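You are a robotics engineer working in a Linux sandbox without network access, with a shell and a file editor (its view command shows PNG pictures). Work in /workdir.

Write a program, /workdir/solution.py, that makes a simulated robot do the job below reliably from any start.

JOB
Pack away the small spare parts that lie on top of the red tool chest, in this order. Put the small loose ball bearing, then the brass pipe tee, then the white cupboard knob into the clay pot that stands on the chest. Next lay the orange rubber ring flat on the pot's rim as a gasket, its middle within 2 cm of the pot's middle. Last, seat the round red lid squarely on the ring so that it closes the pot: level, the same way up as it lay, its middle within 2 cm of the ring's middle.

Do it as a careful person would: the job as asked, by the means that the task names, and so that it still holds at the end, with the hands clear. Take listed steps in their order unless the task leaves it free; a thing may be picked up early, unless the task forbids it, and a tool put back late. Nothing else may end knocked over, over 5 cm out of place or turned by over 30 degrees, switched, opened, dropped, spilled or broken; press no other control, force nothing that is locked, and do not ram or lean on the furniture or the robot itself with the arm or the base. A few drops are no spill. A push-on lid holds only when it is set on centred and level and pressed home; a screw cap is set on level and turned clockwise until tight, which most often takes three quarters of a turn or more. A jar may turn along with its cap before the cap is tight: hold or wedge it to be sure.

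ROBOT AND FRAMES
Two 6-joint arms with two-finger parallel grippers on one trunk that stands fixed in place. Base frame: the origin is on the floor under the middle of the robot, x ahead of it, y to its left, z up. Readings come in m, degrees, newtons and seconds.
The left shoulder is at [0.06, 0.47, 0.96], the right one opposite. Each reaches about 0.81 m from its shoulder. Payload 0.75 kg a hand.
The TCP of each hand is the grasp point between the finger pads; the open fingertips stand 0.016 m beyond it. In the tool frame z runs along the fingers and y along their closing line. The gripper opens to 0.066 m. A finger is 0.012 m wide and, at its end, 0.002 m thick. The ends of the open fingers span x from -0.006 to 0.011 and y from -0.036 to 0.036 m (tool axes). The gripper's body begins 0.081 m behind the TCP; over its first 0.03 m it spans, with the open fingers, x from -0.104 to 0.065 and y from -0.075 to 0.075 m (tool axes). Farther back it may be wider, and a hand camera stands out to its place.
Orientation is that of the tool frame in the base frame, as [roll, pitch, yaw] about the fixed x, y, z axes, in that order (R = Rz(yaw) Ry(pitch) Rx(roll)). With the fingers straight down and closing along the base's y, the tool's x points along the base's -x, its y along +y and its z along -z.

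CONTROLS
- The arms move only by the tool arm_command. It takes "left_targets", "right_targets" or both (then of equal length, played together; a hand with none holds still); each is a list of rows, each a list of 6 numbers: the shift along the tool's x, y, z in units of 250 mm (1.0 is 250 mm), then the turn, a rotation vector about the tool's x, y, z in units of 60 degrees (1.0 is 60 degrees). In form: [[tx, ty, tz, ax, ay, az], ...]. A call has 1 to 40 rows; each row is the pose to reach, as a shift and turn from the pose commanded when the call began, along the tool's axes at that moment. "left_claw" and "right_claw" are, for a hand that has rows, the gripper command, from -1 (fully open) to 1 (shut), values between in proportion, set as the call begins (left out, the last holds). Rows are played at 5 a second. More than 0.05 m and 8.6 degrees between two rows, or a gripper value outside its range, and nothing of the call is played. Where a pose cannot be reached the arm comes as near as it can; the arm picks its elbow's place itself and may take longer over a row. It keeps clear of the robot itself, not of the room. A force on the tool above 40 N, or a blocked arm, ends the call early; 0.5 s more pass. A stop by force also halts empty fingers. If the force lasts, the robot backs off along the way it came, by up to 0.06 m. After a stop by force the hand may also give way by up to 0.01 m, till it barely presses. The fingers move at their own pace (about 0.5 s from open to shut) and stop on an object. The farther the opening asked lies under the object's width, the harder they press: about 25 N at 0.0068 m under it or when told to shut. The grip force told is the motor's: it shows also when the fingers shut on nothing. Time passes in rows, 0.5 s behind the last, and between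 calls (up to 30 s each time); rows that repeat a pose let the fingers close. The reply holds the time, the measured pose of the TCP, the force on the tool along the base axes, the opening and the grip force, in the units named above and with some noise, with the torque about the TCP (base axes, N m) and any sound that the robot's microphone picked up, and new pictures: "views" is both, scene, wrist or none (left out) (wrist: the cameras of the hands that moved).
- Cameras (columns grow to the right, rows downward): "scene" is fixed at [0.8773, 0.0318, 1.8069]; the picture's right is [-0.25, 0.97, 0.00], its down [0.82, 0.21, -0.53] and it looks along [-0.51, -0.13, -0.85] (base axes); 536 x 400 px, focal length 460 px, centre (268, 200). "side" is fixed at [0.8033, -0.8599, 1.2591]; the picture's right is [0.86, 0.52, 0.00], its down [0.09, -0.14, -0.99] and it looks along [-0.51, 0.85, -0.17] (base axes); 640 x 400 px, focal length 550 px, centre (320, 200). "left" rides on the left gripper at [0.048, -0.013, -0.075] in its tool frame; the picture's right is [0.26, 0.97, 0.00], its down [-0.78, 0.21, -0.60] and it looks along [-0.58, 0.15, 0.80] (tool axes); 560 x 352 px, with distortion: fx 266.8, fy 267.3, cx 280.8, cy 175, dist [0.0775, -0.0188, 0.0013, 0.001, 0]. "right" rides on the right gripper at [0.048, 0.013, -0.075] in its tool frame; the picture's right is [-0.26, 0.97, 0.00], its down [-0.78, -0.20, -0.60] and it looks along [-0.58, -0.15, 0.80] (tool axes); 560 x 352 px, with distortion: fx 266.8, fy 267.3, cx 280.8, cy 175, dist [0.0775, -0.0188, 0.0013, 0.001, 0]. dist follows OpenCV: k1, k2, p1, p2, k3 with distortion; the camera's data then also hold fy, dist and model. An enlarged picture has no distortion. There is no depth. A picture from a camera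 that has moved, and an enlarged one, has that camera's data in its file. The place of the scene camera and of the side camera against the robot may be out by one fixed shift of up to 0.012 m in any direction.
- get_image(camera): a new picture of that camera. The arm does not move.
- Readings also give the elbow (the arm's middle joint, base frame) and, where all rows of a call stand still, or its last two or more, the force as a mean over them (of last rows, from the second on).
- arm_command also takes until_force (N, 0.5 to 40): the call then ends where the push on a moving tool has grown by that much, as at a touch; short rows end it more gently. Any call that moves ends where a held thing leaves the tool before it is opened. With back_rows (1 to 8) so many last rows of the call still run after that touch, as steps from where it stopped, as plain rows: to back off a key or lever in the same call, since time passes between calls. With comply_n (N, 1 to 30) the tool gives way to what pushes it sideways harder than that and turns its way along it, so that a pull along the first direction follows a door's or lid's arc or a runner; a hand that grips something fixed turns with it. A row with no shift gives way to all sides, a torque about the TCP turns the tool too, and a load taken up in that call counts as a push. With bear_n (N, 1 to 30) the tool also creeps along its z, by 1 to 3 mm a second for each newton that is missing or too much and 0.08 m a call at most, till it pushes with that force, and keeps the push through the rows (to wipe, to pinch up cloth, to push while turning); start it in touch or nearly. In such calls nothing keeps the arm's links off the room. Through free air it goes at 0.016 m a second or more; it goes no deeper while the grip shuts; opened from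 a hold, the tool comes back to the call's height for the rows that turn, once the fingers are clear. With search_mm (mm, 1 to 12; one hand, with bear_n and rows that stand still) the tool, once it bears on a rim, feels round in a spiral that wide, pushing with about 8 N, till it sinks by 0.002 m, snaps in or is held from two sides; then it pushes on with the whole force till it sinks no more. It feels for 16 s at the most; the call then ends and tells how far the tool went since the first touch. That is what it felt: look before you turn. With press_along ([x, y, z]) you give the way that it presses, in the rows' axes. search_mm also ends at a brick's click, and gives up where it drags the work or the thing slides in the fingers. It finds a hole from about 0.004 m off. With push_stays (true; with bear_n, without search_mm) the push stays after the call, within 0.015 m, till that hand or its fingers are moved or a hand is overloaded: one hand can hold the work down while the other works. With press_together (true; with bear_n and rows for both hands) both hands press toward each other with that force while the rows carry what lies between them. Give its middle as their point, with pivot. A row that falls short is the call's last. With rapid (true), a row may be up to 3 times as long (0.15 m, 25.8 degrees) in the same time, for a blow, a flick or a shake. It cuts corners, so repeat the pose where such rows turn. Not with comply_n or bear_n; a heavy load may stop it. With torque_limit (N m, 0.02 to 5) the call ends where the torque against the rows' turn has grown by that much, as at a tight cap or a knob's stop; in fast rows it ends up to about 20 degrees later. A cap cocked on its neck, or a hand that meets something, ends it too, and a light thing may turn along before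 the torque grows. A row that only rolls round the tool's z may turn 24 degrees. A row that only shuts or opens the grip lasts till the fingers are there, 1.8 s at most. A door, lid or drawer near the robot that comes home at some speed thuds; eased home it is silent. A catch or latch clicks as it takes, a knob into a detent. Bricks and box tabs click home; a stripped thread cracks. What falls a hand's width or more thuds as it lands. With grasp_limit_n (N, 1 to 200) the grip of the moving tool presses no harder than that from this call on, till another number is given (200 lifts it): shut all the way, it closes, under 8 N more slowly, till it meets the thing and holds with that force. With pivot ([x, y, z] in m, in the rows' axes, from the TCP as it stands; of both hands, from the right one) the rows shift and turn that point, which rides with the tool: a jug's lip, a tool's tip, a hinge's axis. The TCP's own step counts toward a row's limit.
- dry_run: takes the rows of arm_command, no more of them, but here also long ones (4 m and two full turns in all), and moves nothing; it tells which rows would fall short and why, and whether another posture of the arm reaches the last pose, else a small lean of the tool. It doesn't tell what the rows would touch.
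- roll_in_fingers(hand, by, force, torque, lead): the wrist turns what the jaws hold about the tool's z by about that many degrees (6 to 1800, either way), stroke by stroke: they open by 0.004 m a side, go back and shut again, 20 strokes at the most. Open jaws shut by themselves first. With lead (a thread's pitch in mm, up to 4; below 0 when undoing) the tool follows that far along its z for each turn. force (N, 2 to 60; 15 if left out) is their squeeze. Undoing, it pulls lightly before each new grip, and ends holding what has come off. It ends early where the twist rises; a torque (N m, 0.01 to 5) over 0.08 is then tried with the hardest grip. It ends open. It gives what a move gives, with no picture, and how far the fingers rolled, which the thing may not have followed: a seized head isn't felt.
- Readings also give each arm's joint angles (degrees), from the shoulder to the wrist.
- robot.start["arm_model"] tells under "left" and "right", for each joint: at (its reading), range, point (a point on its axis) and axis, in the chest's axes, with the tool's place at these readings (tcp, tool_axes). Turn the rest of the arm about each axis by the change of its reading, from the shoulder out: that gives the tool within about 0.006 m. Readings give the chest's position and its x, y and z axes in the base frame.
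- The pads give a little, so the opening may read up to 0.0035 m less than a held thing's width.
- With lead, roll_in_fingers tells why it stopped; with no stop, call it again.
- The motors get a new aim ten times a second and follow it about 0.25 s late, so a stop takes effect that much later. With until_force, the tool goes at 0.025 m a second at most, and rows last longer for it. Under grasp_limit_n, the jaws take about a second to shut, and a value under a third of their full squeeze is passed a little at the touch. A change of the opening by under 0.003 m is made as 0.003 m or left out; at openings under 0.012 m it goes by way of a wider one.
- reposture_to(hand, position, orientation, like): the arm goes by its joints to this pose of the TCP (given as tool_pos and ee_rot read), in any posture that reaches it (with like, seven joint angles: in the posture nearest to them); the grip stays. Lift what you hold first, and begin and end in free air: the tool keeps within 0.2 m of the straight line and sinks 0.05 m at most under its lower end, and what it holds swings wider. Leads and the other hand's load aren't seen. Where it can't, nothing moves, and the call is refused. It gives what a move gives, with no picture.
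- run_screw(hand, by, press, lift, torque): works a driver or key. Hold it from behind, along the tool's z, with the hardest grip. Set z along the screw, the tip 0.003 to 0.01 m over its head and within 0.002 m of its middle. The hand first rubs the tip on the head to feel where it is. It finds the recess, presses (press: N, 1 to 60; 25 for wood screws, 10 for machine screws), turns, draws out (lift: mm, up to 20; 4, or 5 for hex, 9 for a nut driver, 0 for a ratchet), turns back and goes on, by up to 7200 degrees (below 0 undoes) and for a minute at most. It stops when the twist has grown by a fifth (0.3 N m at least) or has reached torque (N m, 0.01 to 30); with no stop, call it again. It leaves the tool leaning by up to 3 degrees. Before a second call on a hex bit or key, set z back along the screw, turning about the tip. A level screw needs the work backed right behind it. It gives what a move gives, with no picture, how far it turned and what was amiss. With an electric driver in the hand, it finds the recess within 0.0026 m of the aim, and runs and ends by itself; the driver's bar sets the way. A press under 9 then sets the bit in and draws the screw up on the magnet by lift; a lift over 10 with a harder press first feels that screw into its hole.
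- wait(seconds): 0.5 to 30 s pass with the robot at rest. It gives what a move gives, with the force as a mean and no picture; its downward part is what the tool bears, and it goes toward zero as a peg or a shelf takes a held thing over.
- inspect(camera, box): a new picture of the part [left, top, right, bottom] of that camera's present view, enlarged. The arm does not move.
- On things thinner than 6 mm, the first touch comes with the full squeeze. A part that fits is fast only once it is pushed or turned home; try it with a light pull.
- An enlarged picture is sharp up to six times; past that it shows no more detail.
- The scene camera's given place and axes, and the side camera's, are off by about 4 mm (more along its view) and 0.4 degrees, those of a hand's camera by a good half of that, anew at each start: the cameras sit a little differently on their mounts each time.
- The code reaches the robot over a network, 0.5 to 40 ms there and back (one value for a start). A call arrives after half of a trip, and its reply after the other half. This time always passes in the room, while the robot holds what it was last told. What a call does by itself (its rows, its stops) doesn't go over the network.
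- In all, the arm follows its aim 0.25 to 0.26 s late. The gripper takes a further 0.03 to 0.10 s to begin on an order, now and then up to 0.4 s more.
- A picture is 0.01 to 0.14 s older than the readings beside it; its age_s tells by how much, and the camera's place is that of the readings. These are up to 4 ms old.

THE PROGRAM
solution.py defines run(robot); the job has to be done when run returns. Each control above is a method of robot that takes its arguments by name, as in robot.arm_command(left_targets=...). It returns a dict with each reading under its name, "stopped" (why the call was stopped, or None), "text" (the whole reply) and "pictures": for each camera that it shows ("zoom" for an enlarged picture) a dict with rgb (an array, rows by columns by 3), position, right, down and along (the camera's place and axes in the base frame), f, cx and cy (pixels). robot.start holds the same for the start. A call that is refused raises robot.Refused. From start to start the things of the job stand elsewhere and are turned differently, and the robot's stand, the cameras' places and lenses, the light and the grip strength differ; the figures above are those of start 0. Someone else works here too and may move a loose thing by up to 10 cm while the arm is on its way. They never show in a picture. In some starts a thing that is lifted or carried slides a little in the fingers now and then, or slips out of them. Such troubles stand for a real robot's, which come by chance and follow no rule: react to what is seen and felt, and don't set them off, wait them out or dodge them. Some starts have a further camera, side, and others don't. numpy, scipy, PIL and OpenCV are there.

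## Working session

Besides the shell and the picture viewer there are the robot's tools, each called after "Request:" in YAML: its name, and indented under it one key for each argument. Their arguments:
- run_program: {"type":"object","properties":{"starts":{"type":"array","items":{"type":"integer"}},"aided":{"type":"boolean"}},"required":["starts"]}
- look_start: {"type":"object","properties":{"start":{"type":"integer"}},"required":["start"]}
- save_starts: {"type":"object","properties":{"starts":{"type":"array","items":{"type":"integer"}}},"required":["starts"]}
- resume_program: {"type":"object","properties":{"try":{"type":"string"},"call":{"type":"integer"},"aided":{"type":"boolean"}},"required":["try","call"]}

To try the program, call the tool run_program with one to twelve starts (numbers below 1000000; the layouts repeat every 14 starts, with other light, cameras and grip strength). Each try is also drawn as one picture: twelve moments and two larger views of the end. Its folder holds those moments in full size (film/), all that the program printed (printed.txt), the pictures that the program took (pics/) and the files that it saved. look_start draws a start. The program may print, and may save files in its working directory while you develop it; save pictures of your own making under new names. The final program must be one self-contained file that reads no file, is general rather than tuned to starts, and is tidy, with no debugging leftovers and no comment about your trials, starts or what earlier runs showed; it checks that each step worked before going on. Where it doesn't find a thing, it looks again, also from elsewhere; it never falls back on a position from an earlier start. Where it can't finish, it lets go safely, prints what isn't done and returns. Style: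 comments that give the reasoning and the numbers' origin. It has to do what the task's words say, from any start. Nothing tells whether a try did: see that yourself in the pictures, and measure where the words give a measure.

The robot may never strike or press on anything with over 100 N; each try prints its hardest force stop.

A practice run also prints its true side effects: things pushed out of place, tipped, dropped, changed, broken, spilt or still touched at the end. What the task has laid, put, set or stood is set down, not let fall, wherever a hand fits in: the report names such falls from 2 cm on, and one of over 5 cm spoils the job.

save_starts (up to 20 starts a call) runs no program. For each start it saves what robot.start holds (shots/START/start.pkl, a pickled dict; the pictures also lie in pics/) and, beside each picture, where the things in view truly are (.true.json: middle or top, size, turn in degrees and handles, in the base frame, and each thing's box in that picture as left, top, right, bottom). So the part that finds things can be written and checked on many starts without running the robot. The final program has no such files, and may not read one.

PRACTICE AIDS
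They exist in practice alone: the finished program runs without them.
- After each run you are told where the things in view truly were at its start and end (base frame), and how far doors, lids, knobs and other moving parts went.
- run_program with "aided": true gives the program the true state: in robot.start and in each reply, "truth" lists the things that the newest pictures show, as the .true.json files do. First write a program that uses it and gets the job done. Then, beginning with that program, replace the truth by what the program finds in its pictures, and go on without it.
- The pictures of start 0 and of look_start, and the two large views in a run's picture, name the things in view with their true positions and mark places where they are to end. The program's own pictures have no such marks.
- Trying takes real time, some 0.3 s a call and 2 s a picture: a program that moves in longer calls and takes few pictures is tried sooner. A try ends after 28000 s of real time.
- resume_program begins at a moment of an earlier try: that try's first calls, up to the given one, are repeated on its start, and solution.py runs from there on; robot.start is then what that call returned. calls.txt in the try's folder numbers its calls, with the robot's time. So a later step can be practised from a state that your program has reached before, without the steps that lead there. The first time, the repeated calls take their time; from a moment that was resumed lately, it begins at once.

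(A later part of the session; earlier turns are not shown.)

```bash
cd /workdir && sed -n 420,660p dev/p2_vision.py
```

```text
            if lens.detail(pose.p) < thing.kind.detail:
                continue
            backdrop = []
            if thing.kind is RING and pot in things and pose.p[2] > TOP + 0.05:
                backdrop = [pot.place(view, x)[0](hull) for hull in POT.body.hulls]
            points, normals = thing.outline(pose, lens, backdrop)
            pixels = lens.project(points) + x[self.bloom] * normals
            free = lens.shows(pixels)
            for side in (-1.5, 1.5):
                probe = np.round(pixels + side * normals).astype(int)[free]
                free[free] = hidden[probe[:, 1], probe[:, 0]] == 0
            if free.sum() < 4:
                continue
            points, normals, pixels = points[free], normals[free], pixels[free]
            offsets, found = find_steps(view.relief(thing.kind.colour), view.smooth, hidden,
                                        pixels, normals, span)
            nudged = lens.project(points + 0.1 * MM * np.eye(3)[:, None]) - lens.project(points)
            slope = np.sum(nudged * normals, 2).T / (0.1 * MM)
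            jacobian = np.hstack([slope, np.cross(points, slope)]) @ twists.T
            jacobian[:, self.bloom] = 1
            # Neighbouring points err together: a pixel of blur and 0.8 mm of shape each.
            sigma = np.hypot(1.2, 0.8 * lens.detail(points))
            result.append(Match(thing, pixels, jacobian, offsets, found, sigma, free.mean()))
        return result

    def solve(self, matches, x, cov, span):
        """One robust Gauss-Newton step from x; gives the new mean and covariance."""
        if not matches:
            return self.belief.mean.copy(), cov
        jacobian = np.vstack([m.jacobian for m in matches])
        offsets, found, sigma = (np.concatenate([getattr(m, key) for m in matches])
                                 for key in ("offsets", "found", "sigma"))
        step = np.zeros(len(x))
        for scale in (span / 2, span / 4, span / 6):
            miss = (offsets - jacobian @ step) / np.maximum(scale, 0.45 * sigma)
            weights = found / (1 + miss ** 2) / sigma ** 2
            system = np.eye(len(x)) + cov @ (jacobian.T * weights) @ jacobian
            step = np.linalg.solve(
                system, cov @ (jacobian.T @ (weights * offsets)) + self.belief.mean - x)
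        after = np.linalg.solve(system, cov)
        return x + step, (after + after.T) / 2

    def converge(self, view, things, hidden, cov):
        """Pull the outlines onto the picture; from several guesses where the prior is wide."""
        mean = self.belief.mean
        first = self.matches(view, mean, things, hidden, 3)
        if not first:
            return mean, []
        doubt = max(np.median(np.sum((m.jacobian @ cov) * m.jacobian, 1)) for m in first) ** 0.5
        spans = [s for s in (24, 24, 16, 11, 7) if s < 3 * doubt] + [5, 4, 3]
        root = np.linalg.cholesky(cov + 1e-10 * np.eye(len(mean)))
        guesses = mean + np.random.default_rng(0).standard_normal((6, len(mean))) @ root.T
        best = (-1, None, None)
        for x in [mean, *guesses]:
            for span in spans:
                x = self.solve(self.matches(view, x, things, hidden, span), x, cov, span)[0]
            matches = self.matches(view, x, things, hidden, 3)
            hits = sum(m.hits for m in matches)
            if hits > best[0]:
                best = (hits, x, matches)
            if doubt < 4 or hits > 0.8 * sum(len(m.offsets) for m in matches):
                break
        return best[1:]

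    def track(self, view):
        """Learn from a view. Gives the things seen in their places, with the quality of their
        fit, and those missing from their places."""
        belief = self.belief
        belief.fade(self.bloom, 0, np.array([[0.4 ** 2]]))
        things = self.placed() + self.edges
        lens = self.lens(view)
        hidden = self.robot_mask(view, lens, belief.mean)
        view.balance(self.mat_mask(lens, -0.02) & ~hidden)

        loose = belief.cov.copy()
        for thing in things:
            loose[thing.block, thing.block] += thing.slack
        x, matches = self.converge(view, things, hidden, loose)

        coloured = {}
        for thing, pose, _, lens, over in self.layers(view, x, self.placed(), hidden):
            area = silhouette(thing.kind.mark or thing.kind.body, pose, lens) & ~over
            if area.sum() > 25:
                coloured[thing] = view.colour(thing.kind.colour)[area > 0].mean()
        # Blur can wash out a thin mark's colour; then the outline has to fit all the better.
        seen = {m.thing: m.quality for m in matches if m.quality > 0.55 and (
            m.thing in self.edges or m.visible > 0.2
            and coloured.get(m.thing, 0) > (0.05 if m.quality > 0.9 else 0.3))}
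        missing = {m.thing for m in matches if m.thing not in seen
                   and m.visible > 0.4 and coloured.get(m.thing, 1) < 0.2}

        # A thing gets only as much of its slack as it has really moved, so that things at
        # rest go on serving as landmarks.
        cov = belief.cov.copy()
        for thing in seen:
            moved = (x - belief.mean)[thing.block]
            share = moved @ np.linalg.pinv(thing.slack) @ moved
            cov[thing.block, thing.block] += min(0.002 + 0.5 * share, 1) * thing.slack
        present = [thing for thing in things if thing not in missing]
        for span in (4, 3, 3):
            matches = [m for m in self.matches(view, x, present, hidden, span) if m.thing in seen]
            x, after = self.solve(matches, x, cov, span)
        belief.mean, belief.cov = x, after
        return seen, missing

    def find_mat(self, view):
        """Slide the mat's rectangle over a plan view: red just outside it, none just inside."""
        step = 0.003
        xs, ys = np.arange(0.1, 1.0, step), np.arange(-0.8, 0.8, step)
        cells = np.stack(np.broadcast_arrays(xs[:, None], ys[None, :], TOP), -1)
        redness = np.float32(ramp(view.relief("red") / (view.rgb.mean(2) + 30), 0.3, 0.9))
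        plan = cv2.remap(redness, self.lens(view).project(cells).astype(np.float32), None,
                         cv2.INTER_LINEAR)
        half = np.round((MAT_SIZE / 2 + 0.05) / step)
        offsets = step * np.stack(np.mgrid[-half[0]:half[0] + 1, -half[1]:half[1] + 1], -1)
        best = (0, None, None)
        for yaw in np.arange(-6, 6.1, 1.5) * DEG:
            beyond = np.max(np.abs(offsets @ turn_z(yaw)[:2, :2]) - MAT_SIZE / 2, -1)
            border, inner = (beyond > 0) & (beyond < BORDER), (beyond < 0) & (beyond > -2 * BORDER)
            template = np.float32(border / border.sum() - 1.5 * inner / inner.sum())
            _, score, _, (j, i) = cv2.minMaxLoc(cv2.matchTemplate(plan, template, cv2.TM_CCORR))
            if score > best[0]:
                best = (score, cells[i + int(half[0]), j + int(half[1])], yaw)
        if best[0] < 0.12:
            return False
        self.mat = Pose(best[1], turn_z(best[2]))
        for k in range(4):
            axes = turn_z(k * np.pi / 2)
            side = Pose(axes[:, 1] * MAT_SIZE[1 - k % 2] / 2, axes)
            self.edges.append(MatEdge(self.belief, self.mat * side, MAT_SIZE[k % 2]))
        return True

    def candidates(self, view, thing, near=None, reach=0.0):
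        """Places on the mat where a view shows that colour in that shape: (score, point, yaw)."""
        kind, lens, x = thing.kind, self.lens(view), self.belief.mean
        figure = kind.mark or kind.body
        hidden = self.robot_mask(view, lens, x)
        usable = 1 - hidden
        view.balance(self.mat_mask(lens, -0.02) & usable)
        others = [other for other in self.placed() if other is not thing]
        for other, pose, *_ in self.layers(view, x, others, hidden):
            usable &= ~grown(silhouette(other.kind.body, pose, lens), 2)
        pad = 160
        known = np.pad(np.float32(usable), pad)
        colour = np.pad(view.colour(kind.colour), pad) * known

        # Perspective changes little over 4 cm, so one template serves each such cell.
        cell = 0.04
        spots = self.mat(grid(*(np.arange(-s / 2 + 0.01, s / 2 + 0.01, cell) for s in MAT_SIZE), 0))
        if near is not None:
            spots = spots[norm((spots - near)[:, :2], 1) < reach + cell]
        corners = grid(*[(-0.55 * cell, 0.55 * cell)] * 2, 0)
        found = []
        for spot in spots[(lens.depth(spots) > 0.07) & (lens.detail(spots) > 1.05 * kind.detail)]:
            at = lens.project(spot)
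            moves = lens.project(spot + corners) - at
            for yaw in kind.yaws:
                pose = Pose(spot, turn_z(yaw))
                pixels = lens.project(pose(np.vstack(figure.hulls)))
                band = 2 + max(2, int(2 * lens.detail(spot)))
                low = np.floor(pixels.min(0)).astype(int) - band - 1
                high = np.ceil(pixels.max(0)).astype(int) + band + 2
                first = low + np.floor(moves.min(0)).astype(int) + pad
                last = high + np.ceil(moves.max(0)).astype(int) + pad
                if first.min() < 0 or np.any(last > lens.size + 2 * pad):
                    break
                window = np.s_[first[1]:last[1], first[0]:last[0]]
                if colour[window].sum() < 0.02 * np.prod(high - low):
                    break
                patch = Lens(lens.pose, view.picture)
                patch.centre, patch.size = lens.centre - low, high - low
                inner = silhouette(figure, pose, patch)
                shares = []
                # Colours bleed by 2 px, so the band that should be free of them begins there.
                for zone in (inner, grown(inner, band) - grown(inner, 2)):
                    hit, shown = (cv2.matchTemplate(image[window], np.float32(zone), cv2.TM_CCORR)
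                                  for image in (colour, known))
                    shares.append(hit / np.maximum(shown, 0.6 * zone.sum() + 1))
                _, score, _, where = cv2.minMaxLoc(shares[0] - 0.7 * shares[1])
                if score > 0.08:
                    point = lens.on_level(at + first - pad + where - low, spot)
                    if np.all(np.abs(self.mat.inverse()(point)[:2]) < MAT_SIZE / 2 + 0.005):
                        found.append((score, point, yaw))
        best = []
        for entry in sorted(found, key=lambda entry: -entry[0]):
            if all(norm(entry[1] - other[1]) > 0.025 or abs(wrap(entry[2] - other[2])) > 50 * DEG
                   for other in best):
                best.append(entry)
        return best[:4]

    def find(self, view, thing, near=None, reach=0.0):
        """Search a view for a thing on the mat; it counts as found where its outline fits."""
        return self.try_places(view, thing, [
            (point, yaw) for score, point, yaw in self.candidates(view, thing, near, reach)
            if score > 0.35])

    def try_places(self, view, thing, places):
        """Of some (point, yaw), settle on the one where the outline fits best, if any does."""
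        belief = self.belief
        mean, cov = belief.mean, belief.cov
        best = (0, None, thing.last, mean, cov)
        for point, yaw in places:
            belief.mean, belief.cov = mean.copy(), cov.copy()
            thing.lay(point, yaw)
            quality = self.track(view)[0].get(thing, 0)
            if quality > max(best[0], thing.kind.least_fit):
                best = (quality, thing.rest, thing.last, belief.mean, belief.cov)
                if quality > 0.92:
                    break
        _, thing.rest, thing.last, belief.mean, belief.cov = best
        return thing.rest is not None

    def fit_fingers(self, view):
        """Learn how a hand's camera sits on its mount from the fingers before a bright floor."""
        arm = view.source
        wedges = Figure(finger_hulls(view.gaps[arm])[:2])
        fingers = Thing(Kind("fingers", wedges, "dark", []), self.belief)
        fingers.put(BASE, np.zeros((6, 6)), np.zeros((6, 6)), arm)
        self.belief.fade(self.bloom, 0, np.array([[0.3 ** 2]]))
        # Only the wedges' outer two thirds stand clear of the blocks behind them.
        lens = self.lens(view)
        shown = np.zeros(lens.size[::-1], np.uint8)
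        for wedge in wedges.hulls:
            fill(shown, lens.project(arm.tool(np.vstack(
                [wedge[:4], wedge[:4] + 0.5 * (wedge[4:] - wedge[:4])]))))
        hidden = 1 - grown(shown, 30)
        x, matches = self.converge(view, [fingers], hidden, self.belief.cov)
        if not matches or matches[0].quality < 0.7:
            return False
        matches[0].sigma = np.full(len(matches[0].sigma), 1.0)
        self.belief.mean, self.belief.cov = self.solve(matches, x, self.belief.cov, 3)
        return True
```

```bash
cd /workdir && cat dev/p3_arm.py dev/p4_plan.py
```

```text
# ---------------------------------------------------------------- moving an arm

class Arm:
    """Moves an arm to true poses, allowing for its joints' offsets and friction."""

    # Friction lets each joint trail its command by this much, whichever way it last went
    # (measured in free air). Commands lead by as much.
    PLAY = np.array([0.17, 1.05, 0.36, 0.17, 0.35, 0.15]) * DEG
    # Fixed offsets of the joints: the hand is off by degrees, the fingertips by millimetres.
    OFFSETS = np.array([1.2, 0.8, 0.8, 3.0, 2.0, 3.0]) * DEG
    # What these don't explain (backlash, bending) changes over some degrees of travel.
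    WANDER = np.array([0.10, 0.08, 0.10, 0.30, 0.25, 0.25]) * DEG

    def __init__(self, name, robot, world):
        self.name, self.robot, self.world, self.belief = name, robot, world, world.belief
        self.offsets = self.belief.add(self.OFFSETS)
        self.wander = self.belief.add(self.WANDER)
        self.sag = self.belief.add([1.0 * DEG])
        self.mount = self.belief.add([2.5 * MM] * 3 + [0.25 * DEG] * 3)
        self.read(robot.start)
        self.aim = self.joints.copy()   # the joints last commanded
        self.lead = np.zeros(6)         # the part of the aim that is there for friction
        self.bias = np.zeros(6)         # the part that is there for sag
        self.stopped = None

    def read(self, reply):
        axes = Rotation.from_euler("xyz", reply[self.name + "_ee_rot"], degrees=True).as_matrix()
        self.joints = inverse(self.name, Pose(np.array(reply[self.name + "_tool_pos"]), axes))
        self.gap = max(reply[self.name + "_finger_gap"], 0.0)

    def lever(self, q):
        """How far the wrist stands out beyond its usual 0.5 m; the shoulder sags by that."""
        return UPPER_ARM * np.cos(q[1]) + FOREARM * np.cos(q[1] + q[2]) - 0.5

    def error(self, q, x):
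        error = x[self.offsets] + x[self.wander]
        error[1] += x[self.sag][0] * self.lever(q)
        return error

    def true_tool(self, q, x):
        """The tool's true pose at these readings, and how each error moves it."""
        tool, axes, points = forward(self.name, q + self.error(q, x))
        twists = np.zeros((len(x), 6))
        twists[self.offsets] = twists[self.wander] = np.hstack([np.cross(points, axes), axes])
        twists[self.sag] = twists[self.offsets][1] * self.lever(q)
        return tool, twists

    def camera(self, view, x):
        tool, twists = self.true_tool(view.joints[self], x)
        mount = forward(self.name, view.joints[self])[0].inverse() * view.given
        pose = tool * mount.nudged(x[self.mount])
        twists[self.mount] = free_twists(tool.R, pose.p)
        return pose, twists

    @property
    def tool(self):
        return self.tool_at(self.joints)

    def tool_at(self, q):
        return forward(self.name, q + self.error(q, self.belief.mean))[0]

    def joints_for(self, tool):
        q = inverse(self.name, tool)
        return q - self.error(q, self.belief.mean)

    def reaches(self, tool, spare=0.0):
        if norm(tool.p - HAND_LENGTH * tool.R[:, 2] - SHOULDERS[self.name]) > REACH - spare:
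            return False
        q = inverse(self.name, tool)
        return bool(np.all(q > JOINT_LOW) and np.all(q < JOINT_HIGH))

    def send(self, aims, gap=None, look=False):
        """Play joint aims as rows. Gives the hand's view at the end if look is set."""
        start = forward(self.name, self.aim)[0].inverse()
        steps = [start * forward(self.name, q)[0] for q in aims]
        call = {self.name + "_targets": [
            [*map(float, step.p / 0.25), *map(float, turn_vector(step.R) / (60 * DEG))]
            for step in steps]}
        if gap is not None:
            call[self.name + "_claw"] = float(np.clip(1 - 2 * gap / FULL_GAP, -1, 1))
        if look:
            call["views"] = "wrist"
        reply = self.robot.arm_command(**call)
        before = self.joints
        for arm in self.world.arms:
            arm.read(reply)
        self.belief.fade(self.wander, np.exp(-norm(self.joints - before) / (25 * DEG)),
                         np.diag(self.WANDER ** 2))
        self.aim = aims[-1]
        self.stopped = reply["stopped"] or ("out of reach" in reply["text"] and "out of reach")
        if self.stopped:
            # After a stop the commanded pose is the measured one.
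            self.aim = self.joints
        return View(reply["pictures"][self.name], self, self.world.arms) if look else None

    def follow(self, path, gap=None, look=False, touching=False, retries=2):
        """Go through joint readings, one a row. If touching, falling short is to be expected."""
        aims, last = [self.aim], self.joints
        for q in path:
            # A joint that is to turn by 0.1 degrees or more gets its whole lead.
            self.lead = np.clip(self.lead + (q - last) * self.PLAY / (0.05 * DEG),
                                -self.PLAY, self.PLAY)
            aim, last = q + self.bias + self.lead, q
            step = forward(self.name, aims[-1])[0].inverse() * forward(self.name, aim)[0]
            # A row may span 50 mm and 8.6 degrees.
            rows = int(max(norm(step.p) / 0.042, norm(turn_vector(step.R)) / (7.2 * DEG))) + 1
            aims += list(np.linspace(aims[-1], aim, rows + 1)[1:])
        # Pictures lag by up to 0.14 s, so the hand has to be at rest by then.
        aims = aims[1:] + aims[-1:] * 2
        view = None
        while aims:
            rows, aims = aims[:40], aims[40:]
            view = self.send(rows, gap, look and not aims)
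            if not self.stopped:
                continue
            if "left the tool" in self.stopped:
                raise Slip("it has slipped out of the fingers")
            if "force" not in self.stopped or touching or not retries:
                raise Trouble(f"the {self.name} arm was {self.stopped}")
            # The joints' friction alone can read as 40 N, so the rest is tried at half speed.
            rest = path[int(np.argmin(norm(np.array(path) - self.joints, 1))):]
            halves = [q for a, b in zip([self.joints] + rest, rest) for q in ((a + b) / 2, b)]
            return self.follow(halves, gap, look, retries=retries - 1)
        if not touching:
            self.bias += 0.8 * np.clip(path[-1] - self.joints, -1.5 * DEG, 1.5 * DEG)
        return view

    def line(self, goal, speed, **how):
        """Go straight to a true pose at that speed (m/s), slowing toward the end."""
        start = self.tool
        span = max(norm(goal.p - start.p), 0.2 * norm(turn_vector(goal.R @ start.R.T)))
        rows = int(1.25 * span / (0.2 * speed)) + 1
        parts = np.sin(np.linspace(0, 1, rows + 1)[1:] * 1.25) / np.sin(1.25)
        poses = [start.toward(goal, part) for part in parts]
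        if inverse(self.name, goal)[2] < 8 * DEG:
            raise Trouble(f"a pose is out of the {self.name} arm's reach")
        return self.follow([self.joints_for(pose) for pose in poses], **how)

    def arrive(self, goal, speed, tolerance=0.002, **how):
        """Go straight to a pose, and make up for it where friction has held the hand back."""
        for _ in range(3):
            view = self.line(goal, speed, **how)
            if norm(self.tool(TIP) - goal(TIP)) < tolerance:
                break
        return view

    def set_gap(self, gap, rows=4, look=False):
        """Move the fingers alone; the arm keeps its aim, and so its push."""
        return self.send([self.aim] * rows, gap, look)


# ---------------------------------------------------------------- planning

# The fingertips travel this high: the closed pot is 85 mm tall, and a part hangs 16 mm lower.
CRUISE = TOP + 0.12
ROUND = np.arange(0, 360, 10) * DEG


def tips_at(point, axes):
    return Pose(point - axes @ TIP, axes)


def strain(arm, tool, spare=0.003):
    """A cost for a pose: twisted wrists and a stretched elbow follow their commands worst."""
    if not arm.reaches(tool, spare):
        return np.inf
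    q = inverse(arm.name, tool) / DEG
    return abs(q[3]) / 40 + abs(q[5]) / 90 + 2 * ramp(q[2], 38, 20)


def drawn_back(arm, tool, distance):
    """The pose that far back along the fingers, and nearer the shoulder where reach asks it."""
    pose = tool.shifted(-distance * tool.R[:, 2])
    inward = -turn_z(heading_from(arm.name, pose.p))[:, 0]
    for _ in range(50):
        if arm.reaches(pose, min(0.2 * distance, 0.015)):
            break
        pose = pose.shifted(0.002 * inward)
    return pose


def hover(arm, tool):
    """The pose at cruising height from which the fingers point at their goal."""
    return drawn_back(arm, tool, max(CRUISE - tool(TIP)[2], 0) / max(-tool.R[2, 2], 0.5))


def posts_of(things):
    """Rows of x, y, radius and top."""
    rows = [[*thing.pose(MM * np.array([x, y, 0.0]))[:2], MM * radius, thing.pose.p[2] + MM * top]
            for thing in things for x, y, radius, top in thing.kind.posts]
    return np.array(rows + [[0, 0, 0, 0]])


def clearance(points, posts):
    beside = norm(points[:, None, :2] - posts[:, :2], 2) - posts[:, 2]
    return np.maximum(beside, points[:, None, 2] - posts[:, 3]).min()


@dataclass
class Hold:
    """A way to take a thing, in its frame: the hand's heading and the fingertips' lowest point."""
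    heading: float
    point: np.ndarray
    width: float

    def tool(self, tilt):
        # A leaning fingertip (10 mm wide) leads with its corner.
        corner = np.array([5 * MM * np.clip(tilt / (25 * DEG), -1, 1), 0, 0])
        axes = hand_axes(self.heading, tilt)
        along = corner if self.width < 0.012 else np.zeros(3)
        point = self.point * MM - axes @ along * [1, 1, 0] - axes[2] @ corner * UP
        return tips_at(point, axes)


def holds(kind):
    """The tee is taken by its flat ends, from which it can't be squeezed out. Ring and lid are
    wider than the hand opens and are taken by their walls; for the ring the tips bear lightly
    on what it lies on."""
    if kind is TEE:
        return ([Hold(a * DEG, np.array([0, 0, 3.5]), 0.031) for a in (0, 180)]
                + [Hold(a * DEG, np.array([0, -6.5, 3.5]), 0.034) for a in (90, -90)])
    if kind in (RING, LID):
        radius, height = (35.5, -3.0) if kind is RING else (33.0, 1.5)
        return [Hold(a, turn_z(a) @ [0, side * radius, height], kind.width)
                for a in ROUND for side in (-1, 1)]
    return [Hold(a, np.array([0, 0, 2.0]), kind.width) for a in ROUND]


@dataclass
class Grip:
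    arm: Arm
    local: Pose     # the tool in the thing's frame
    width: float

    @property
    def opening(self):
        """8 mm to spare on either side."""
        return self.width + 0.016


def crowding(arm, tool, gap, posts):
    """A cost for how near the posts and the mat come to the hand on its way down to a pose."""
    high = hover(arm, tool)
    if not (arm.reaches(high) and arm.reaches(tool.shifted(0.012 * UP))):
        return np.inf
    skin = hand_skin(gap)
    way = np.vstack([tool.toward(high, part)(skin) for part in np.linspace(0, 1, 6)])
    room = min(clearance(way, posts), tool(BODY_SKIN)[:, 2].min() - TOP - 0.004)
    return 6 * ramp(room, 0.014, 0.002) if room > 0.002 else np.inf


def plan_grip(arms, kind, pose, posts, onward=lambda grip, tilt: 0):
    """The cheapest grip that is within reach and clear of the posts, or None.
    onward(grip, tilt) is the cost of what is to follow it."""
    options = []
    for arm in arms:
        for hold in holds(kind):
            for tilt in np.arange(-24 if kind is TEE else 0, 45, 4) * DEG:
                grip = Grip(arm, hold.tool(tilt), hold.width)
                cost = abs(tilt) / (10 * DEG) + strain(arm, pose * grip.local)
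                if cost < np.inf:
                    options.append((cost, grip, tilt))
    best = (np.inf, None)
    for cost, grip, tilt in sorted(options, key=lambda option: option[0]):
        if cost >= best[0]:
            break
        cost += onward(grip, tilt)
        if cost >= best[0]:
            continue
        goal = pose * grip.local
        # The camera should see the thing on the way in, from 50 mm off.
        eye = goal(np.array([0.048, 0, -0.075 - 0.05]))
        sight = clearance(np.linspace(pose.p + 0.01 * UP, eye, 12), posts)
        cost += crowding(grip.arm, goal, grip.opening, posts) + 3 * (sight < 0.004)
        if cost < best[0]:
            best = (cost, grip)
    return best[1]


def plan_level(arm, held, centre, spare, extra=lambda tool: 0):
    """The easiest tool pose that lays a held thing level at centre: (cost, pose)."""
    tools = [Pose(centre, turn_z(yaw)) * held.inverse() for yaw in ROUND]
    costs = [strain(arm, tool.shifted(0.012 * UP), spare) + extra(tool)
             if arm.reaches(tool) else np.inf for tool in tools]
    return min(costs), tools[int(np.argmin(costs))]


def lean_to_reach(arm, point):
    """The least tilt with which the fingertips reach a point, heading straight out."""
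    for tilt in np.arange(0, 46, 3) * DEG:
        if arm.reaches(tips_at(point, hand_axes(heading_from(arm.name, point), tilt)), 0.008):
            return tilt
    return np.inf


def plan_drop(arm, load, gap, pot, lowest, posts):
    """The tool's pose that takes a load (points in the tool's frame) deepest into the pot along
    the fingers, but no lower than lowest, with room to open to gap. None if there is none."""
    rim = pot + POT_HEIGHT * UP
    points = np.vstack([hand_skin(gap), load])
    best = (np.inf, None)
    for heading in heading_from(arm.name, pot) + np.array([0, -15, 15]) * DEG:
        for tilt in np.arange(0, 41, 4) * DEG:
            axes = hand_axes(heading, tilt)
            turned = (points - TIP) @ axes.T
            depths = np.arange(-30, 50)[:, None] * MM * axes[:, 2]
            for shift in np.arange(-16, 9, 2) * MM:
                tips = shift * turn_z(heading)[:, 0] + depths
                at = turned + tips[:, None]
                radius, z = norm(at[..., :2], 2), at[..., 2]
                wall = np.interp(z, [POT_FLOOR - POT_HEIGHT, 0], [POT_FLOOR_RADIUS, POT_MOUTH])
                # 2.5 mm is twice what the hand misses its aim by.
                hits = (z < 2.5 * MM) & (radius > wall - 2.5 * MM) & (radius < 0.046)
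                bottom = rim[2] + z[:, -len(load):].min(1)
                stop = np.argmax(hits.any(1) | (bottom < lowest)) - 1
                cost = bottom[stop] + 0.1 * MM * tilt / DEG
                if stop < 0 or tips[stop, 2] > -0.005 or cost >= best[0]:
                    continue
                tool = tips_at(rim + tips[stop], axes)
                cost += MM * strain(arm, tool)
                if (cost < best[0] and arm.reaches(tool.shifted(-0.04 * axes[:, 2]))
                        and clearance(tool(BODY_SKIN), posts) > 0.005):
                    best = (cost, tool)
    return best[1]
```

```bash
cd /workdir && cat dev/p5_job.py dev/p9_log.py dev/build.sh
```

```text
# ---------------------------------------------------------------- the job

ORDER = (BEARING, TEE, KNOB, RING, LID)
SLOW, BRISK = 0.04, 0.12    # m/s: near things, and in free air
# Leaning more, the fingers hardly get into the pot and the camera looks past the chest.
MOST_LEAN = 31 * DEG
ATTEMPTS = 12               # for each thing; passing it from arm to arm takes one, too


def parking(arm):
    """Beside the robot and out of the scene camera's way, with the floor behind the fingers."""
    side = np.sign(SHOULDERS[arm.name][1])
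    return Pose(np.array([0.25, side * 0.62, 1.10]), hand_axes(side * 40 * DEG, -15 * DEG))


def spread_about(pivot, origin, shift, spin):
    """Covariance of a pose at origin that may shift, and turn about a pivot."""
    lever = np.eye(6)
    lever[:3, 3:] = np.cross(np.eye(3), origin - pivot).T
    return lever @ spread(shift, spin) @ lever.T


def tilt_of(pose):
    return np.arccos(min(pose.R[2, 2], 1))


def alike(one, other, distance, angle):
    return norm(one.p - other.p) < distance and norm(turn_vector(one.R @ other.R.T)) < angle


class Job:
    def __init__(self, robot):
        self.robot, self.world = robot, World()
        self.arms = self.world.arms = [Arm(name, robot, self.world) for name in SHOULDERS]
        self.scene = FixedCamera("scene", self.world.belief)
        self.overview = View(robot.start["pictures"]["scene"], self.scene, self.arms)
        self.things = self.world.things
        self.pot, self.ring, self.lid = (self.things[kind] for kind in (POT, RING, LID))
        self.packed = []    # the things that are in or on the pot
        self.tried = []     # the tool's poses in earlier attempts to grip this thing
        self.attempts = dict.fromkeys(self.things.values(), 0)

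    # ------------------------------------------------------------ looking

    def look(self):
        reply = self.robot.get_image(camera="scene")
        self.overview = View(reply["pictures"]["scene"], self.scene, self.arms)
        return self.overview

    def zoom(self, point, radius):
        """The scene camera's enlarged view of that radius round a point; None if out of view."""
        lens = self.world.lens(self.overview)
        half = radius * lens.focal[0] / lens.depth(point)
        pixel = lens.project(point)
        if not lens.shows(pixel, -0.5 * half):
            return None
        pixel = np.clip(pixel, half, lens.size - half)
        box = [int(v) for v in (*(pixel - half), *(pixel + half))]
        reply = self.robot.inspect(camera="scene", box=box)
        return View(reply["pictures"]["zoom"], self.scene, self.arms)

    def on_pot(self, thing):
        return thing.rest is not None and not thing.holder and thing.pose.p[2] > TOP + 0.05

    def forget(self, thing):
        """A thing's place is no longer known, nor that of what lies on it."""
        stack = [self.pot, *filter(self.on_pot, (self.ring, self.lid))]
        for lost in stack[stack.index(thing):] if thing in stack else [thing]:
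            lost.forget()
            if lost in self.packed:
                self.packed.remove(lost)

    def learn(self, view):
        """Track a view and forget the places that have turned out empty; gives what is seen."""
        seen, missing = self.world.track(view) if view else ({}, ())
        for thing in missing:
            if not thing.holder:
                self.forget(thing)
        # The fingers' gap tells whether a thing is still held, but not for the lid's thin wall.
        if self.lid.holder and self.lid in missing:
            raise Slip("it is no longer seen in the fingers")
        return seen

    def find(self, view, thing):
        """Search a view for a thing: on the mat and, if its turn has come, on the pot."""
        if self.world.find(view, thing):
            return True
        if (thing not in (self.ring, self.lid) or self.to_do()[0] is not thing
                or self.pot.rest is None or not self.attempts[thing]):
            return False
        seat, lens = self.seat_of(thing), self.world.lens(view)
        # At less than 1 px to the mm, the pot's mouth could pass for the ring's hole.
        return lens.detail(seat) > 1 and lens.shows(lens.project(seat)) and self.world.try_places(
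            view, thing, [(point, 0) for point in [seat, *(seat + circle(18, 0, 6))]])

    def search_views(self, near):
        """Ever more laborious views of the mat, those around a point first."""
        spots = self.world.mat(grid((-0.14, 0, 0.14), (-0.24, -0.08, 0.08, 0.24), 0))
        spots = sorted(spots, key=lambda spot: norm(spot - near))
        for spot in [near] + spots[:3]:
            yield self.zoom(spot, 0.11)
        for arm in self.arms:
            self.stand_back(arm)
        yield self.look()
        for spot in [near] + spots:
            yield self.zoom(spot, 0.11)
        # What hides behind the pot shows from the robot's side.
        for spot in [near] + spots:
            arm = min(self.arms, key=lambda arm: norm(spot - SHOULDERS[arm.name]))
            axes = hand_axes(heading_from(arm.name, spot), 0)
            pose = drawn_back(arm, tips_at(spot, axes), 0.16)
            if arm.reaches(pose) and not self.held_by(arm):
                yield self.travel(arm, pose, FULL_GAP, look=True)

    def locate(self, needed):
        """Look for all things whose place is not known, until the needed ones are found.
        Gives those of them that no view shows."""
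        def lost(things):
            return [t for t in things if t.rest is None and t not in self.packed]

        def scan(view):
            if view:
                self.learn(view)
                for thing in lost([self.pot, *self.things.values()]):
                    if thing.rest is None:
                        self.find(view, thing)
            return not lost(needed)

        if not scan(self.look()):
            near = [t.last for t in lost(needed) + [self.pot] if t.last is not None]
            any(map(scan, self.search_views(near[0] if near else self.world.mat.p)))
        return lost(needed)

    def expect(self, seen, *things):
        for thing in things:
            if thing not in seen:
                self.forget(thing)
                raise Trouble(f"the {thing.kind.name} is not seen where it was")

    # ------------------------------------------------------------ moving

    def held_by(self, arm):
        return next((t for t in self.things.values() if t.holder is arm), None)

    def rise(self, arm, look=False):
        """Straight up for the first 12 mm, then back along the fingers to cruising height."""
        if arm.tool(TIP)[2] > CRUISE - 0.012:
            return None
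        if arm.reaches(arm.tool.shifted(0.012 * UP), spare=-0.004):
            arm.line(arm.tool.shifted(0.012 * UP), SLOW)
        return arm.line(hover(arm, arm.tool), BRISK, look=look)

    def cruise(self, arm, goal, gap=None, look=False):
        """Go by the joints, which never leaves the reach, and lift what would dip too low."""
        self.rise(arm)
        end = arm.joints_for(goal)
        rows = int(max(norm(goal.p - arm.tool.p) / 0.03,
                       np.abs(end - arm.joints).max() / (6 * DEG))) + 2
        path = []
        for part in 0.5 - 0.5 * np.cos(np.linspace(0, np.pi, rows + 1)[1:]):
            pose = arm.tool_at(arm.joints + part * (end - arm.joints))
            dip = min(CRUISE, goal(TIP)[2]) - pose(TIP)[2]
            path.append(arm.joints_for(drawn_back(arm, pose.shifted(dip * UP), 0)
                                       if dip > 0.003 else pose))
        return arm.follow(path, gap, look)

    def stand_back(self, arm):
        """Park; with something in the hand, stay over the mat in case it slips."""
        goal = parking(arm)
        if self.held_by(arm):
            corner = self.world.mat(np.array([-0.13, np.sign(goal.p[1]) * 0.24, CRUISE - TOP]))
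            goal = tips_at(corner, hand_axes(heading_from(arm.name, corner), 0))
        if norm(goal.p - arm.tool.p) > 0.03:
            self.cruise(arm, goal)

    def travel(self, arm, goal, gap=None, look=False):
        """Only one arm is over the chest at a time."""
        for other in self.arms:
            if other is not arm:
                self.stand_back(other)
        return self.cruise(arm, goal, gap, look)

    # ------------------------------------------------------------ choosing

    def seat_of(self, thing):
        """The point where the ring's or the lid's foot belongs."""
        if thing is self.lid:
            return np.append(self.ring.pose.p[:2], TOP + POT_HEIGHT + RING_HEIGHT)
        return self.pot.pose.p + POT_HEIGHT * UP

    def lean_at_pot(self, arm):
        return lean_to_reach(arm, self.pot.pose.p + (POT_HEIGHT - 0.01) * UP)

    def posts(self, thing, at_pot=False):
        """What a hand that handles this thing has to keep clear of."""
        spared = [thing, self.pot, *self.packed] if at_pot else [thing]
        return posts_of(other for other in self.world.placed() if other not in spared)

    def free_spots(self, thing, arms):
        """Spots on the mat with room for a thing, those first that these arms reach best."""
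        posts = self.posts(thing)
        size = MM * max(np.hypot(x, y) + radius for x, y, radius, _ in thing.kind.posts)
        costs = []
        # The spots keep 45 mm from the mat's edges.
        for spot in self.world.mat(grid(np.arange(-0.16, 0.1, 0.025),
                                        np.arange(-0.275, 0.28, 0.025), 0)):
            room = clearance(spot[None] - UP, posts) - size
            if room > 0.015:
                leans = sum(lean_to_reach(arm, spot) for arm in arms)
                costs.append((leans / (10 * DEG) + 8 * ramp(room, 0.065, 0.015), spot))
        return [spot for cost, spot in sorted(costs, key=lambda entry: entry[0]) if cost < np.inf]

    def choose_grip(self, thing):
        """A grip with which that arm can finish the step or, failing that, pass the thing on."""
        leans = {arm: self.lean_at_pot(arm) for arm in self.arms}
        nearest = min(self.arms, key=leans.get)
        pose, posts = thing.pose, self.posts(thing, self.on_pot(thing))

        def plan(arms, goal):
            costs = {}

            def onward(grip, tilt):
                held = grip.local.inverse()
                key = (grip.arm, tilt, held.p[1] > 0)
                if key not in costs:
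                    # 15 mm of reach are kept for how the thing comes to sit in the fingers.
                    costs[key] = (plan_level(grip.arm, held, goal, 0.015)[0] if goal is not None
                                  else leans[grip.arm] / (6 * DEG))
                # A grip that has failed here gives way to another.
                return costs[key] + 3 * sum(alike(pose * grip.local, tool, 0.02, 25 * DEG)
                                            for tool in self.tried)

            return plan_grip(arms, thing.kind, pose, posts, onward)

        grip = plan([arm for arm in self.arms if arm is nearest or leans[arm] < MOST_LEAN],
                    self.seat_of(thing) if thing in (self.ring, self.lid) else None)
        for spot in [] if grip else self.free_spots(thing, self.arms)[:30:6]:
            grip = grip or plan(self.arms, spot)
        if grip is None:
            raise Trouble("no arm can get at it")
        return grip

    # ------------------------------------------------------------ steps

    def prepare(self):
        """Park, learn how the hands' cameras sit, and find the mat and the things on it."""
        for arm in self.arms:
            for tilt in (0, -12, 12):
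                pose = parking(arm)
                pose = Pose(pose.p, pose.R @ turn_y(tilt * DEG))
                if self.world.fit_fingers(self.cruise(arm, pose, FULL_GAP, look=True)):
                    break
        if not any(self.world.find_mat(self.look()) for _ in range(3)):
            raise GiveUp("the chest's top is not in view")
        self.locate(list(self.things.values()))

    def pick(self, thing):
        grip = self.choose_grip(thing)
        arm, planned = grip.arm, thing.pose
        self.tried.append(planned * grip.local)

        def goal(back=0.0):
            return drawn_back(arm, thing.pose * grip.local, back)

        def check(view):
            """Someone may have moved it meanwhile; then this view is the first to search."""
            if thing not in self.learn(view):
                self.forget(thing)
                if not self.find(view, thing):
                    raise Trouble("it is not seen where it was")
            if not alike(thing.pose, planned, 0.02, 15 * DEG):
                raise Trouble("it lies otherwise than the grip was planned for")

        check(self.travel(arm, hover(arm, goal()), FULL_GAP, look=True))
        if arm.tool(TIP)[2] > goal(0.06)(TIP)[2]:
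            check(arm.line(goal(0.05), BRISK, look=True))
        check(arm.line(goal(0.028), SLOW, gap=grip.opening, look=True))
        arm.arrive(goal(0.012), SLOW)
        arm.line(goal(), SLOW, touching=True)
        arm.set_gap(0)
        # The pads give, so the gap reads up to 3.5 mm less than the width.
        if not -0.005 < arm.gap - grip.width < 0.003:
            arm.set_gap(grip.opening)
            self.forget(thing)
            raise Trouble("the fingers missed it")
        # Closing has drawn the thing onto the hand's middle plane, and may have turned it.
        held = arm.tool.inverse() * thing.pose
        held.p[1] = grip.local.inverse().p[1]
        thing.put(held, spread_about(TIP, held.p, (1.5, 0.7, 1.5), 4),
                  spread_about(TIP, held.p, (2, 0.3, 2), 4), arm)
        thing.width = grip.width
        self.learn(self.rise(arm, look=True))
        self.check_hold(thing)
        self.tried.pop()

    def check_hold(self, thing):
        if thing is not self.lid and thing.holder.gap < 0.3 * thing.width:
            raise Slip("the fingers have shut on nothing")

    def put_in_pot(self, thing):
        """Lower a part as far as the fingers fit, and let go. False if the arm can't reach."""
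        arm, pot = thing.holder, self.pot
        load = thing.local(np.vstack(thing.kind.body.hulls)[::2])
        gap = max(thing.width, arm.gap) + 0.004
        # The parts already in the pot could lie on top of each other.
        lowest = TOP + POT_FLOOR + sum(t.kind.posts[-1][3] * MM for t in self.packed)
        tool = plan_drop(arm, load, gap, pot.pose.p, lowest, self.posts(thing, at_pot=True))
        if tool is None:
            return False
        tool = tool.shifted(-pot.pose.p)
        # This far back along the fingers the load is 10 mm clear of the rim.
        outside = (POT_HEIGHT + 0.01 - tool(load)[:, 2].min()) / -tool.R[2, 2]

        def goal(back=0.0):
            return tool.shifted(pot.pose.p - back * tool.R[:, 2])

        def check(view):
            seen = self.learn(view)
            self.check_hold(thing)
            self.expect(seen, pot)

        check(self.travel(arm, hover(arm, goal()), look=True))
        check(arm.line(drawn_back(arm, goal(), outside), BRISK, look=True))
        check(arm.line(goal(outside / 2), SLOW, look=True))
        arm.line(goal(), SLOW, touching=True)
        self.check_hold(thing)
        arm.set_gap(gap)
        thing.forget()
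        self.packed.append(thing)
        arm.line(goal(outside / 2), SLOW)
        self.learn(arm.line(hover(arm, goal()), BRISK, look=True))
        view = self.zoom(pot.last, 0.11)
        if view and self.world.find(view, thing):
            self.packed.remove(thing)
            raise Trouble("it lies beside the pot")
        return True

    def lay_down(self, thing, seat, bases=()):
        """Set the held thing down level with its foot at seat(), on the mat or on the bases.
        False if the arm can't reach."""
        arm, opening = thing.holder, thing.width + 0.009
        posts = self.posts(thing, at_pot=bool(bases))

        def plan():
            return plan_level(arm, thing.local, seat(), 0.002,
                              lambda tool: crowding(arm, tool, opening, posts))

        def goal(height):
            return Pose(seat() + height * UP - tool.R @ thing.local.p, tool.R)

        def check(view):
            seen = self.learn(view)
            if bases:
                seen |= self.learn(self.zoom(self.pot.last + POT_HEIGHT * UP, 0.075))
            self.check_hold(thing)
            if any(base.rest is None for base in bases):
                raise Trouble("its seat is not where it was")

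        cost, tool = plan()
        if cost == np.inf:
            return False
        check(self.travel(arm, hover(arm, goal(0.012)), look=True))
        # A thing that has turned in the fingers hangs lower on one side.
        if tilt_of(thing.pose) > 5 * DEG:
            cost, tool = plan()
            if cost == np.inf:
                return False
            check(self.travel(arm, hover(arm, goal(0.012)), look=True))
        check(arm.line(goal(0.014), BRISK, look=True))
        for tries_left in (2, 1, 0):
            arm.arrive(goal(0.007), SLOW)
            # The arm gives 0.5 N for each mm, so aiming 3 mm low makes a light, sure touch.
            check(arm.line(goal(-0.003), SLOW, look=True, touching=True))
            off = thing.pose.p - seat()
            if not (bases and tries_left) or (norm(off[:2]) < 0.002 and off[2] < 0.004):
                break
            arm.line(arm.tool.shifted(0.008 * UP), SLOW)
        pose = thing.pose
        arm.set_gap(opening)
        thing.lay(np.append(pose.p[:2], seat()[2]), np.arctan2(pose.R[1, 0], pose.R[0, 0]), 2)
        self.rise(arm)
        self.learn(arm.set_gap(FULL_GAP, look=True))
        return True

    def is_seated(self, thing):
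        """Ring or lid counts as placed once its outline fits, level and at its seat's height."""
        seen = self.learn(self.zoom(self.pot.last + POT_HEIGHT * UP, 0.075))
        if thing not in seen:
            for arm in self.arms:
                self.stand_back(arm)
            seen = self.learn(self.zoom(self.pot.last + POT_HEIGHT * UP, 0.075))
        self.expect(seen, thing)
        # 20 mm are allowed, but the pot is tight only where they lie within 5 mm.
        off = norm((thing.pose.p - self.seat_of(thing))[:2])
        return off < (0.005 if self.attempts[thing] < 6 else 0.015)

    def set_aside(self, thing):
        """Put the held thing on the mat, where the arm nearest the pot can take it up."""
        taker = min(self.arms, key=self.lean_at_pot) if self.pot.rest else thing.holder
        for spot in self.free_spots(thing, {taker, thing.holder})[:80:2]:
            if (plan_grip([taker], thing.kind, Pose(spot, thing.pose.R), self.posts(thing))
                    and self.lay_down(thing, lambda: spot)):
                return
        raise Trouble("there is no spot to put it down")

    def advance(self, thing):
        """One attempt at getting a thing to its place."""
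        for other in map(self.held_by, self.arms):
            if other not in (None, thing):
                self.set_aside(other)
        unseen = self.locate([thing, self.pot])
        if unseen == [thing] and self.fell_in(thing):
            self.packed.append(thing)
            return
        if unseen:
            raise Trouble(f"no view shows the {unseen[0].kind.name}")
        if thing is not self.to_do()[0]:
            return
        if self.on_pot(thing) and self.is_seated(thing):
            self.packed.append(thing)
            return
        if not thing.holder:
            self.pick(thing)
        leans = [self.lean_at_pot(arm) for arm in self.arms]
        if self.lean_at_pot(thing.holder) <= max(MOST_LEAN, min(leans)):
            if thing in (self.ring, self.lid):
                bases = [self.pot, self.ring] if thing is self.lid else [self.pot]
                if self.lay_down(thing, lambda: self.seat_of(thing), bases):
                    return
            elif self.put_in_pot(thing):
                return
        self.set_aside(thing)

    def fell_in(self, thing):
        """A part that slipped over the pot's mouth and is nowhere on the mat lies in the pot."""
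        return (thing not in (self.ring, self.lid) and thing.last is not None
                and norm(thing.last - self.pot.last) < 0.06)

    def to_do(self):
        return [self.things[kind] for kind in ORDER if self.things[kind] not in self.packed]

    def attempt(self, step, *arguments):
        """Run a step; if it fails, say why and get the hands clear."""
        try:
            step(*arguments)
            return True
        except (Trouble, self.robot.Refused) as trouble:
            print(" ".join(thing.kind.name for thing in arguments if isinstance(thing, Thing)), trouble)
            for thing in filter(None, map(self.held_by, self.arms)):
                if isinstance(trouble, Slip):
                    thing.forget()
            if step != self.rise:
                for arm in self.arms:
                    self.attempt(self.rise, arm)
            return False

    def work(self):
        if not any(self.attempt(self.prepare) for _ in range(3)):
            raise GiveUp("the arms do not get to their starting places")
        while self.to_do():
            thing = self.to_do()[0]
            self.attempts[thing] += 1
            if self.attempts[thing] > ATTEMPTS:
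                raise GiveUp(f"the {thing.kind.name} could not be put in its place")
            self.attempt(self.advance, thing)

    def finish(self):
        """Set down what is still held, and take both hands away from the chest."""
        for arm in self.arms:
            for _ in range(3):
                if self.held_by(arm):
                    self.attempt(self.set_aside, self.held_by(arm))
            any(self.attempt(self.stand_back, arm) for _ in range(3))


def run(robot):
    job = Job(robot)
    try:
        job.work()
    except GiveUp as reason:
        print(f"Stopping: {reason}.")
    job.finish()
    if job.to_do():
        print("Not in place:", ", ".join(thing.kind.name for thing in job.to_do()))
    else:
        print("The three parts are in the pot, and ring and lid close it.")


# ---- development only
import pickle as _pk, time as _time, traceback as _tb
_LOG = []
_NAMES = {'clay pot':POT,'bearing block':BLOCK,'rubber jar ring':RING,'spare jar lid':LID,'cupboard knob':KNOB,'pipe tee':TEE,'ball bearing':BEARING}
class _Rec:
    def __init__(s, rb):
        s.rb = rb; s.start = rb.start; s.Refused = rb.Refused; s.keep('start', {}, rb.start)
    def keep(s, name, k, r):
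        c = dict(r); c['pictures'] = {n: dict(p, rgb=cv2.imencode('.png', p['rgb'])[1]) for n, p in r.get('pictures', {}).items()}
        _LOG.append((name, k, c))
    def __getattr__(s, name):
        def call(**k):
            try: r = getattr(s.rb, name)(**k)
            except s.Refused as e:
                _LOG.append((name, k, str(e))); raise
            s.keep(name, k, r); return r
        return call
_run = run
def run(robot):
    t0 = _time.time()
    try: _run(_Rec(robot))
    except Exception: print(_tb.format_exc()[-700:])
    finally:
        _pk.dump(_LOG, open('log.pkl', 'wb')); print('calls', len(_LOG), 'real', round(_time.time() - t0), 'cpu', round(_time.process_time()))
#!/bin/sh
cd /workdir
cat dev/p1_base.py dev/p2_vision.py dev/p3_arm.py dev/p4_plan.py dev/p5_job.py > solution.py
[ "$1" = final ] || cat dev/p9_log.py >> solution.py
python3 -m py_compile solution.py
```

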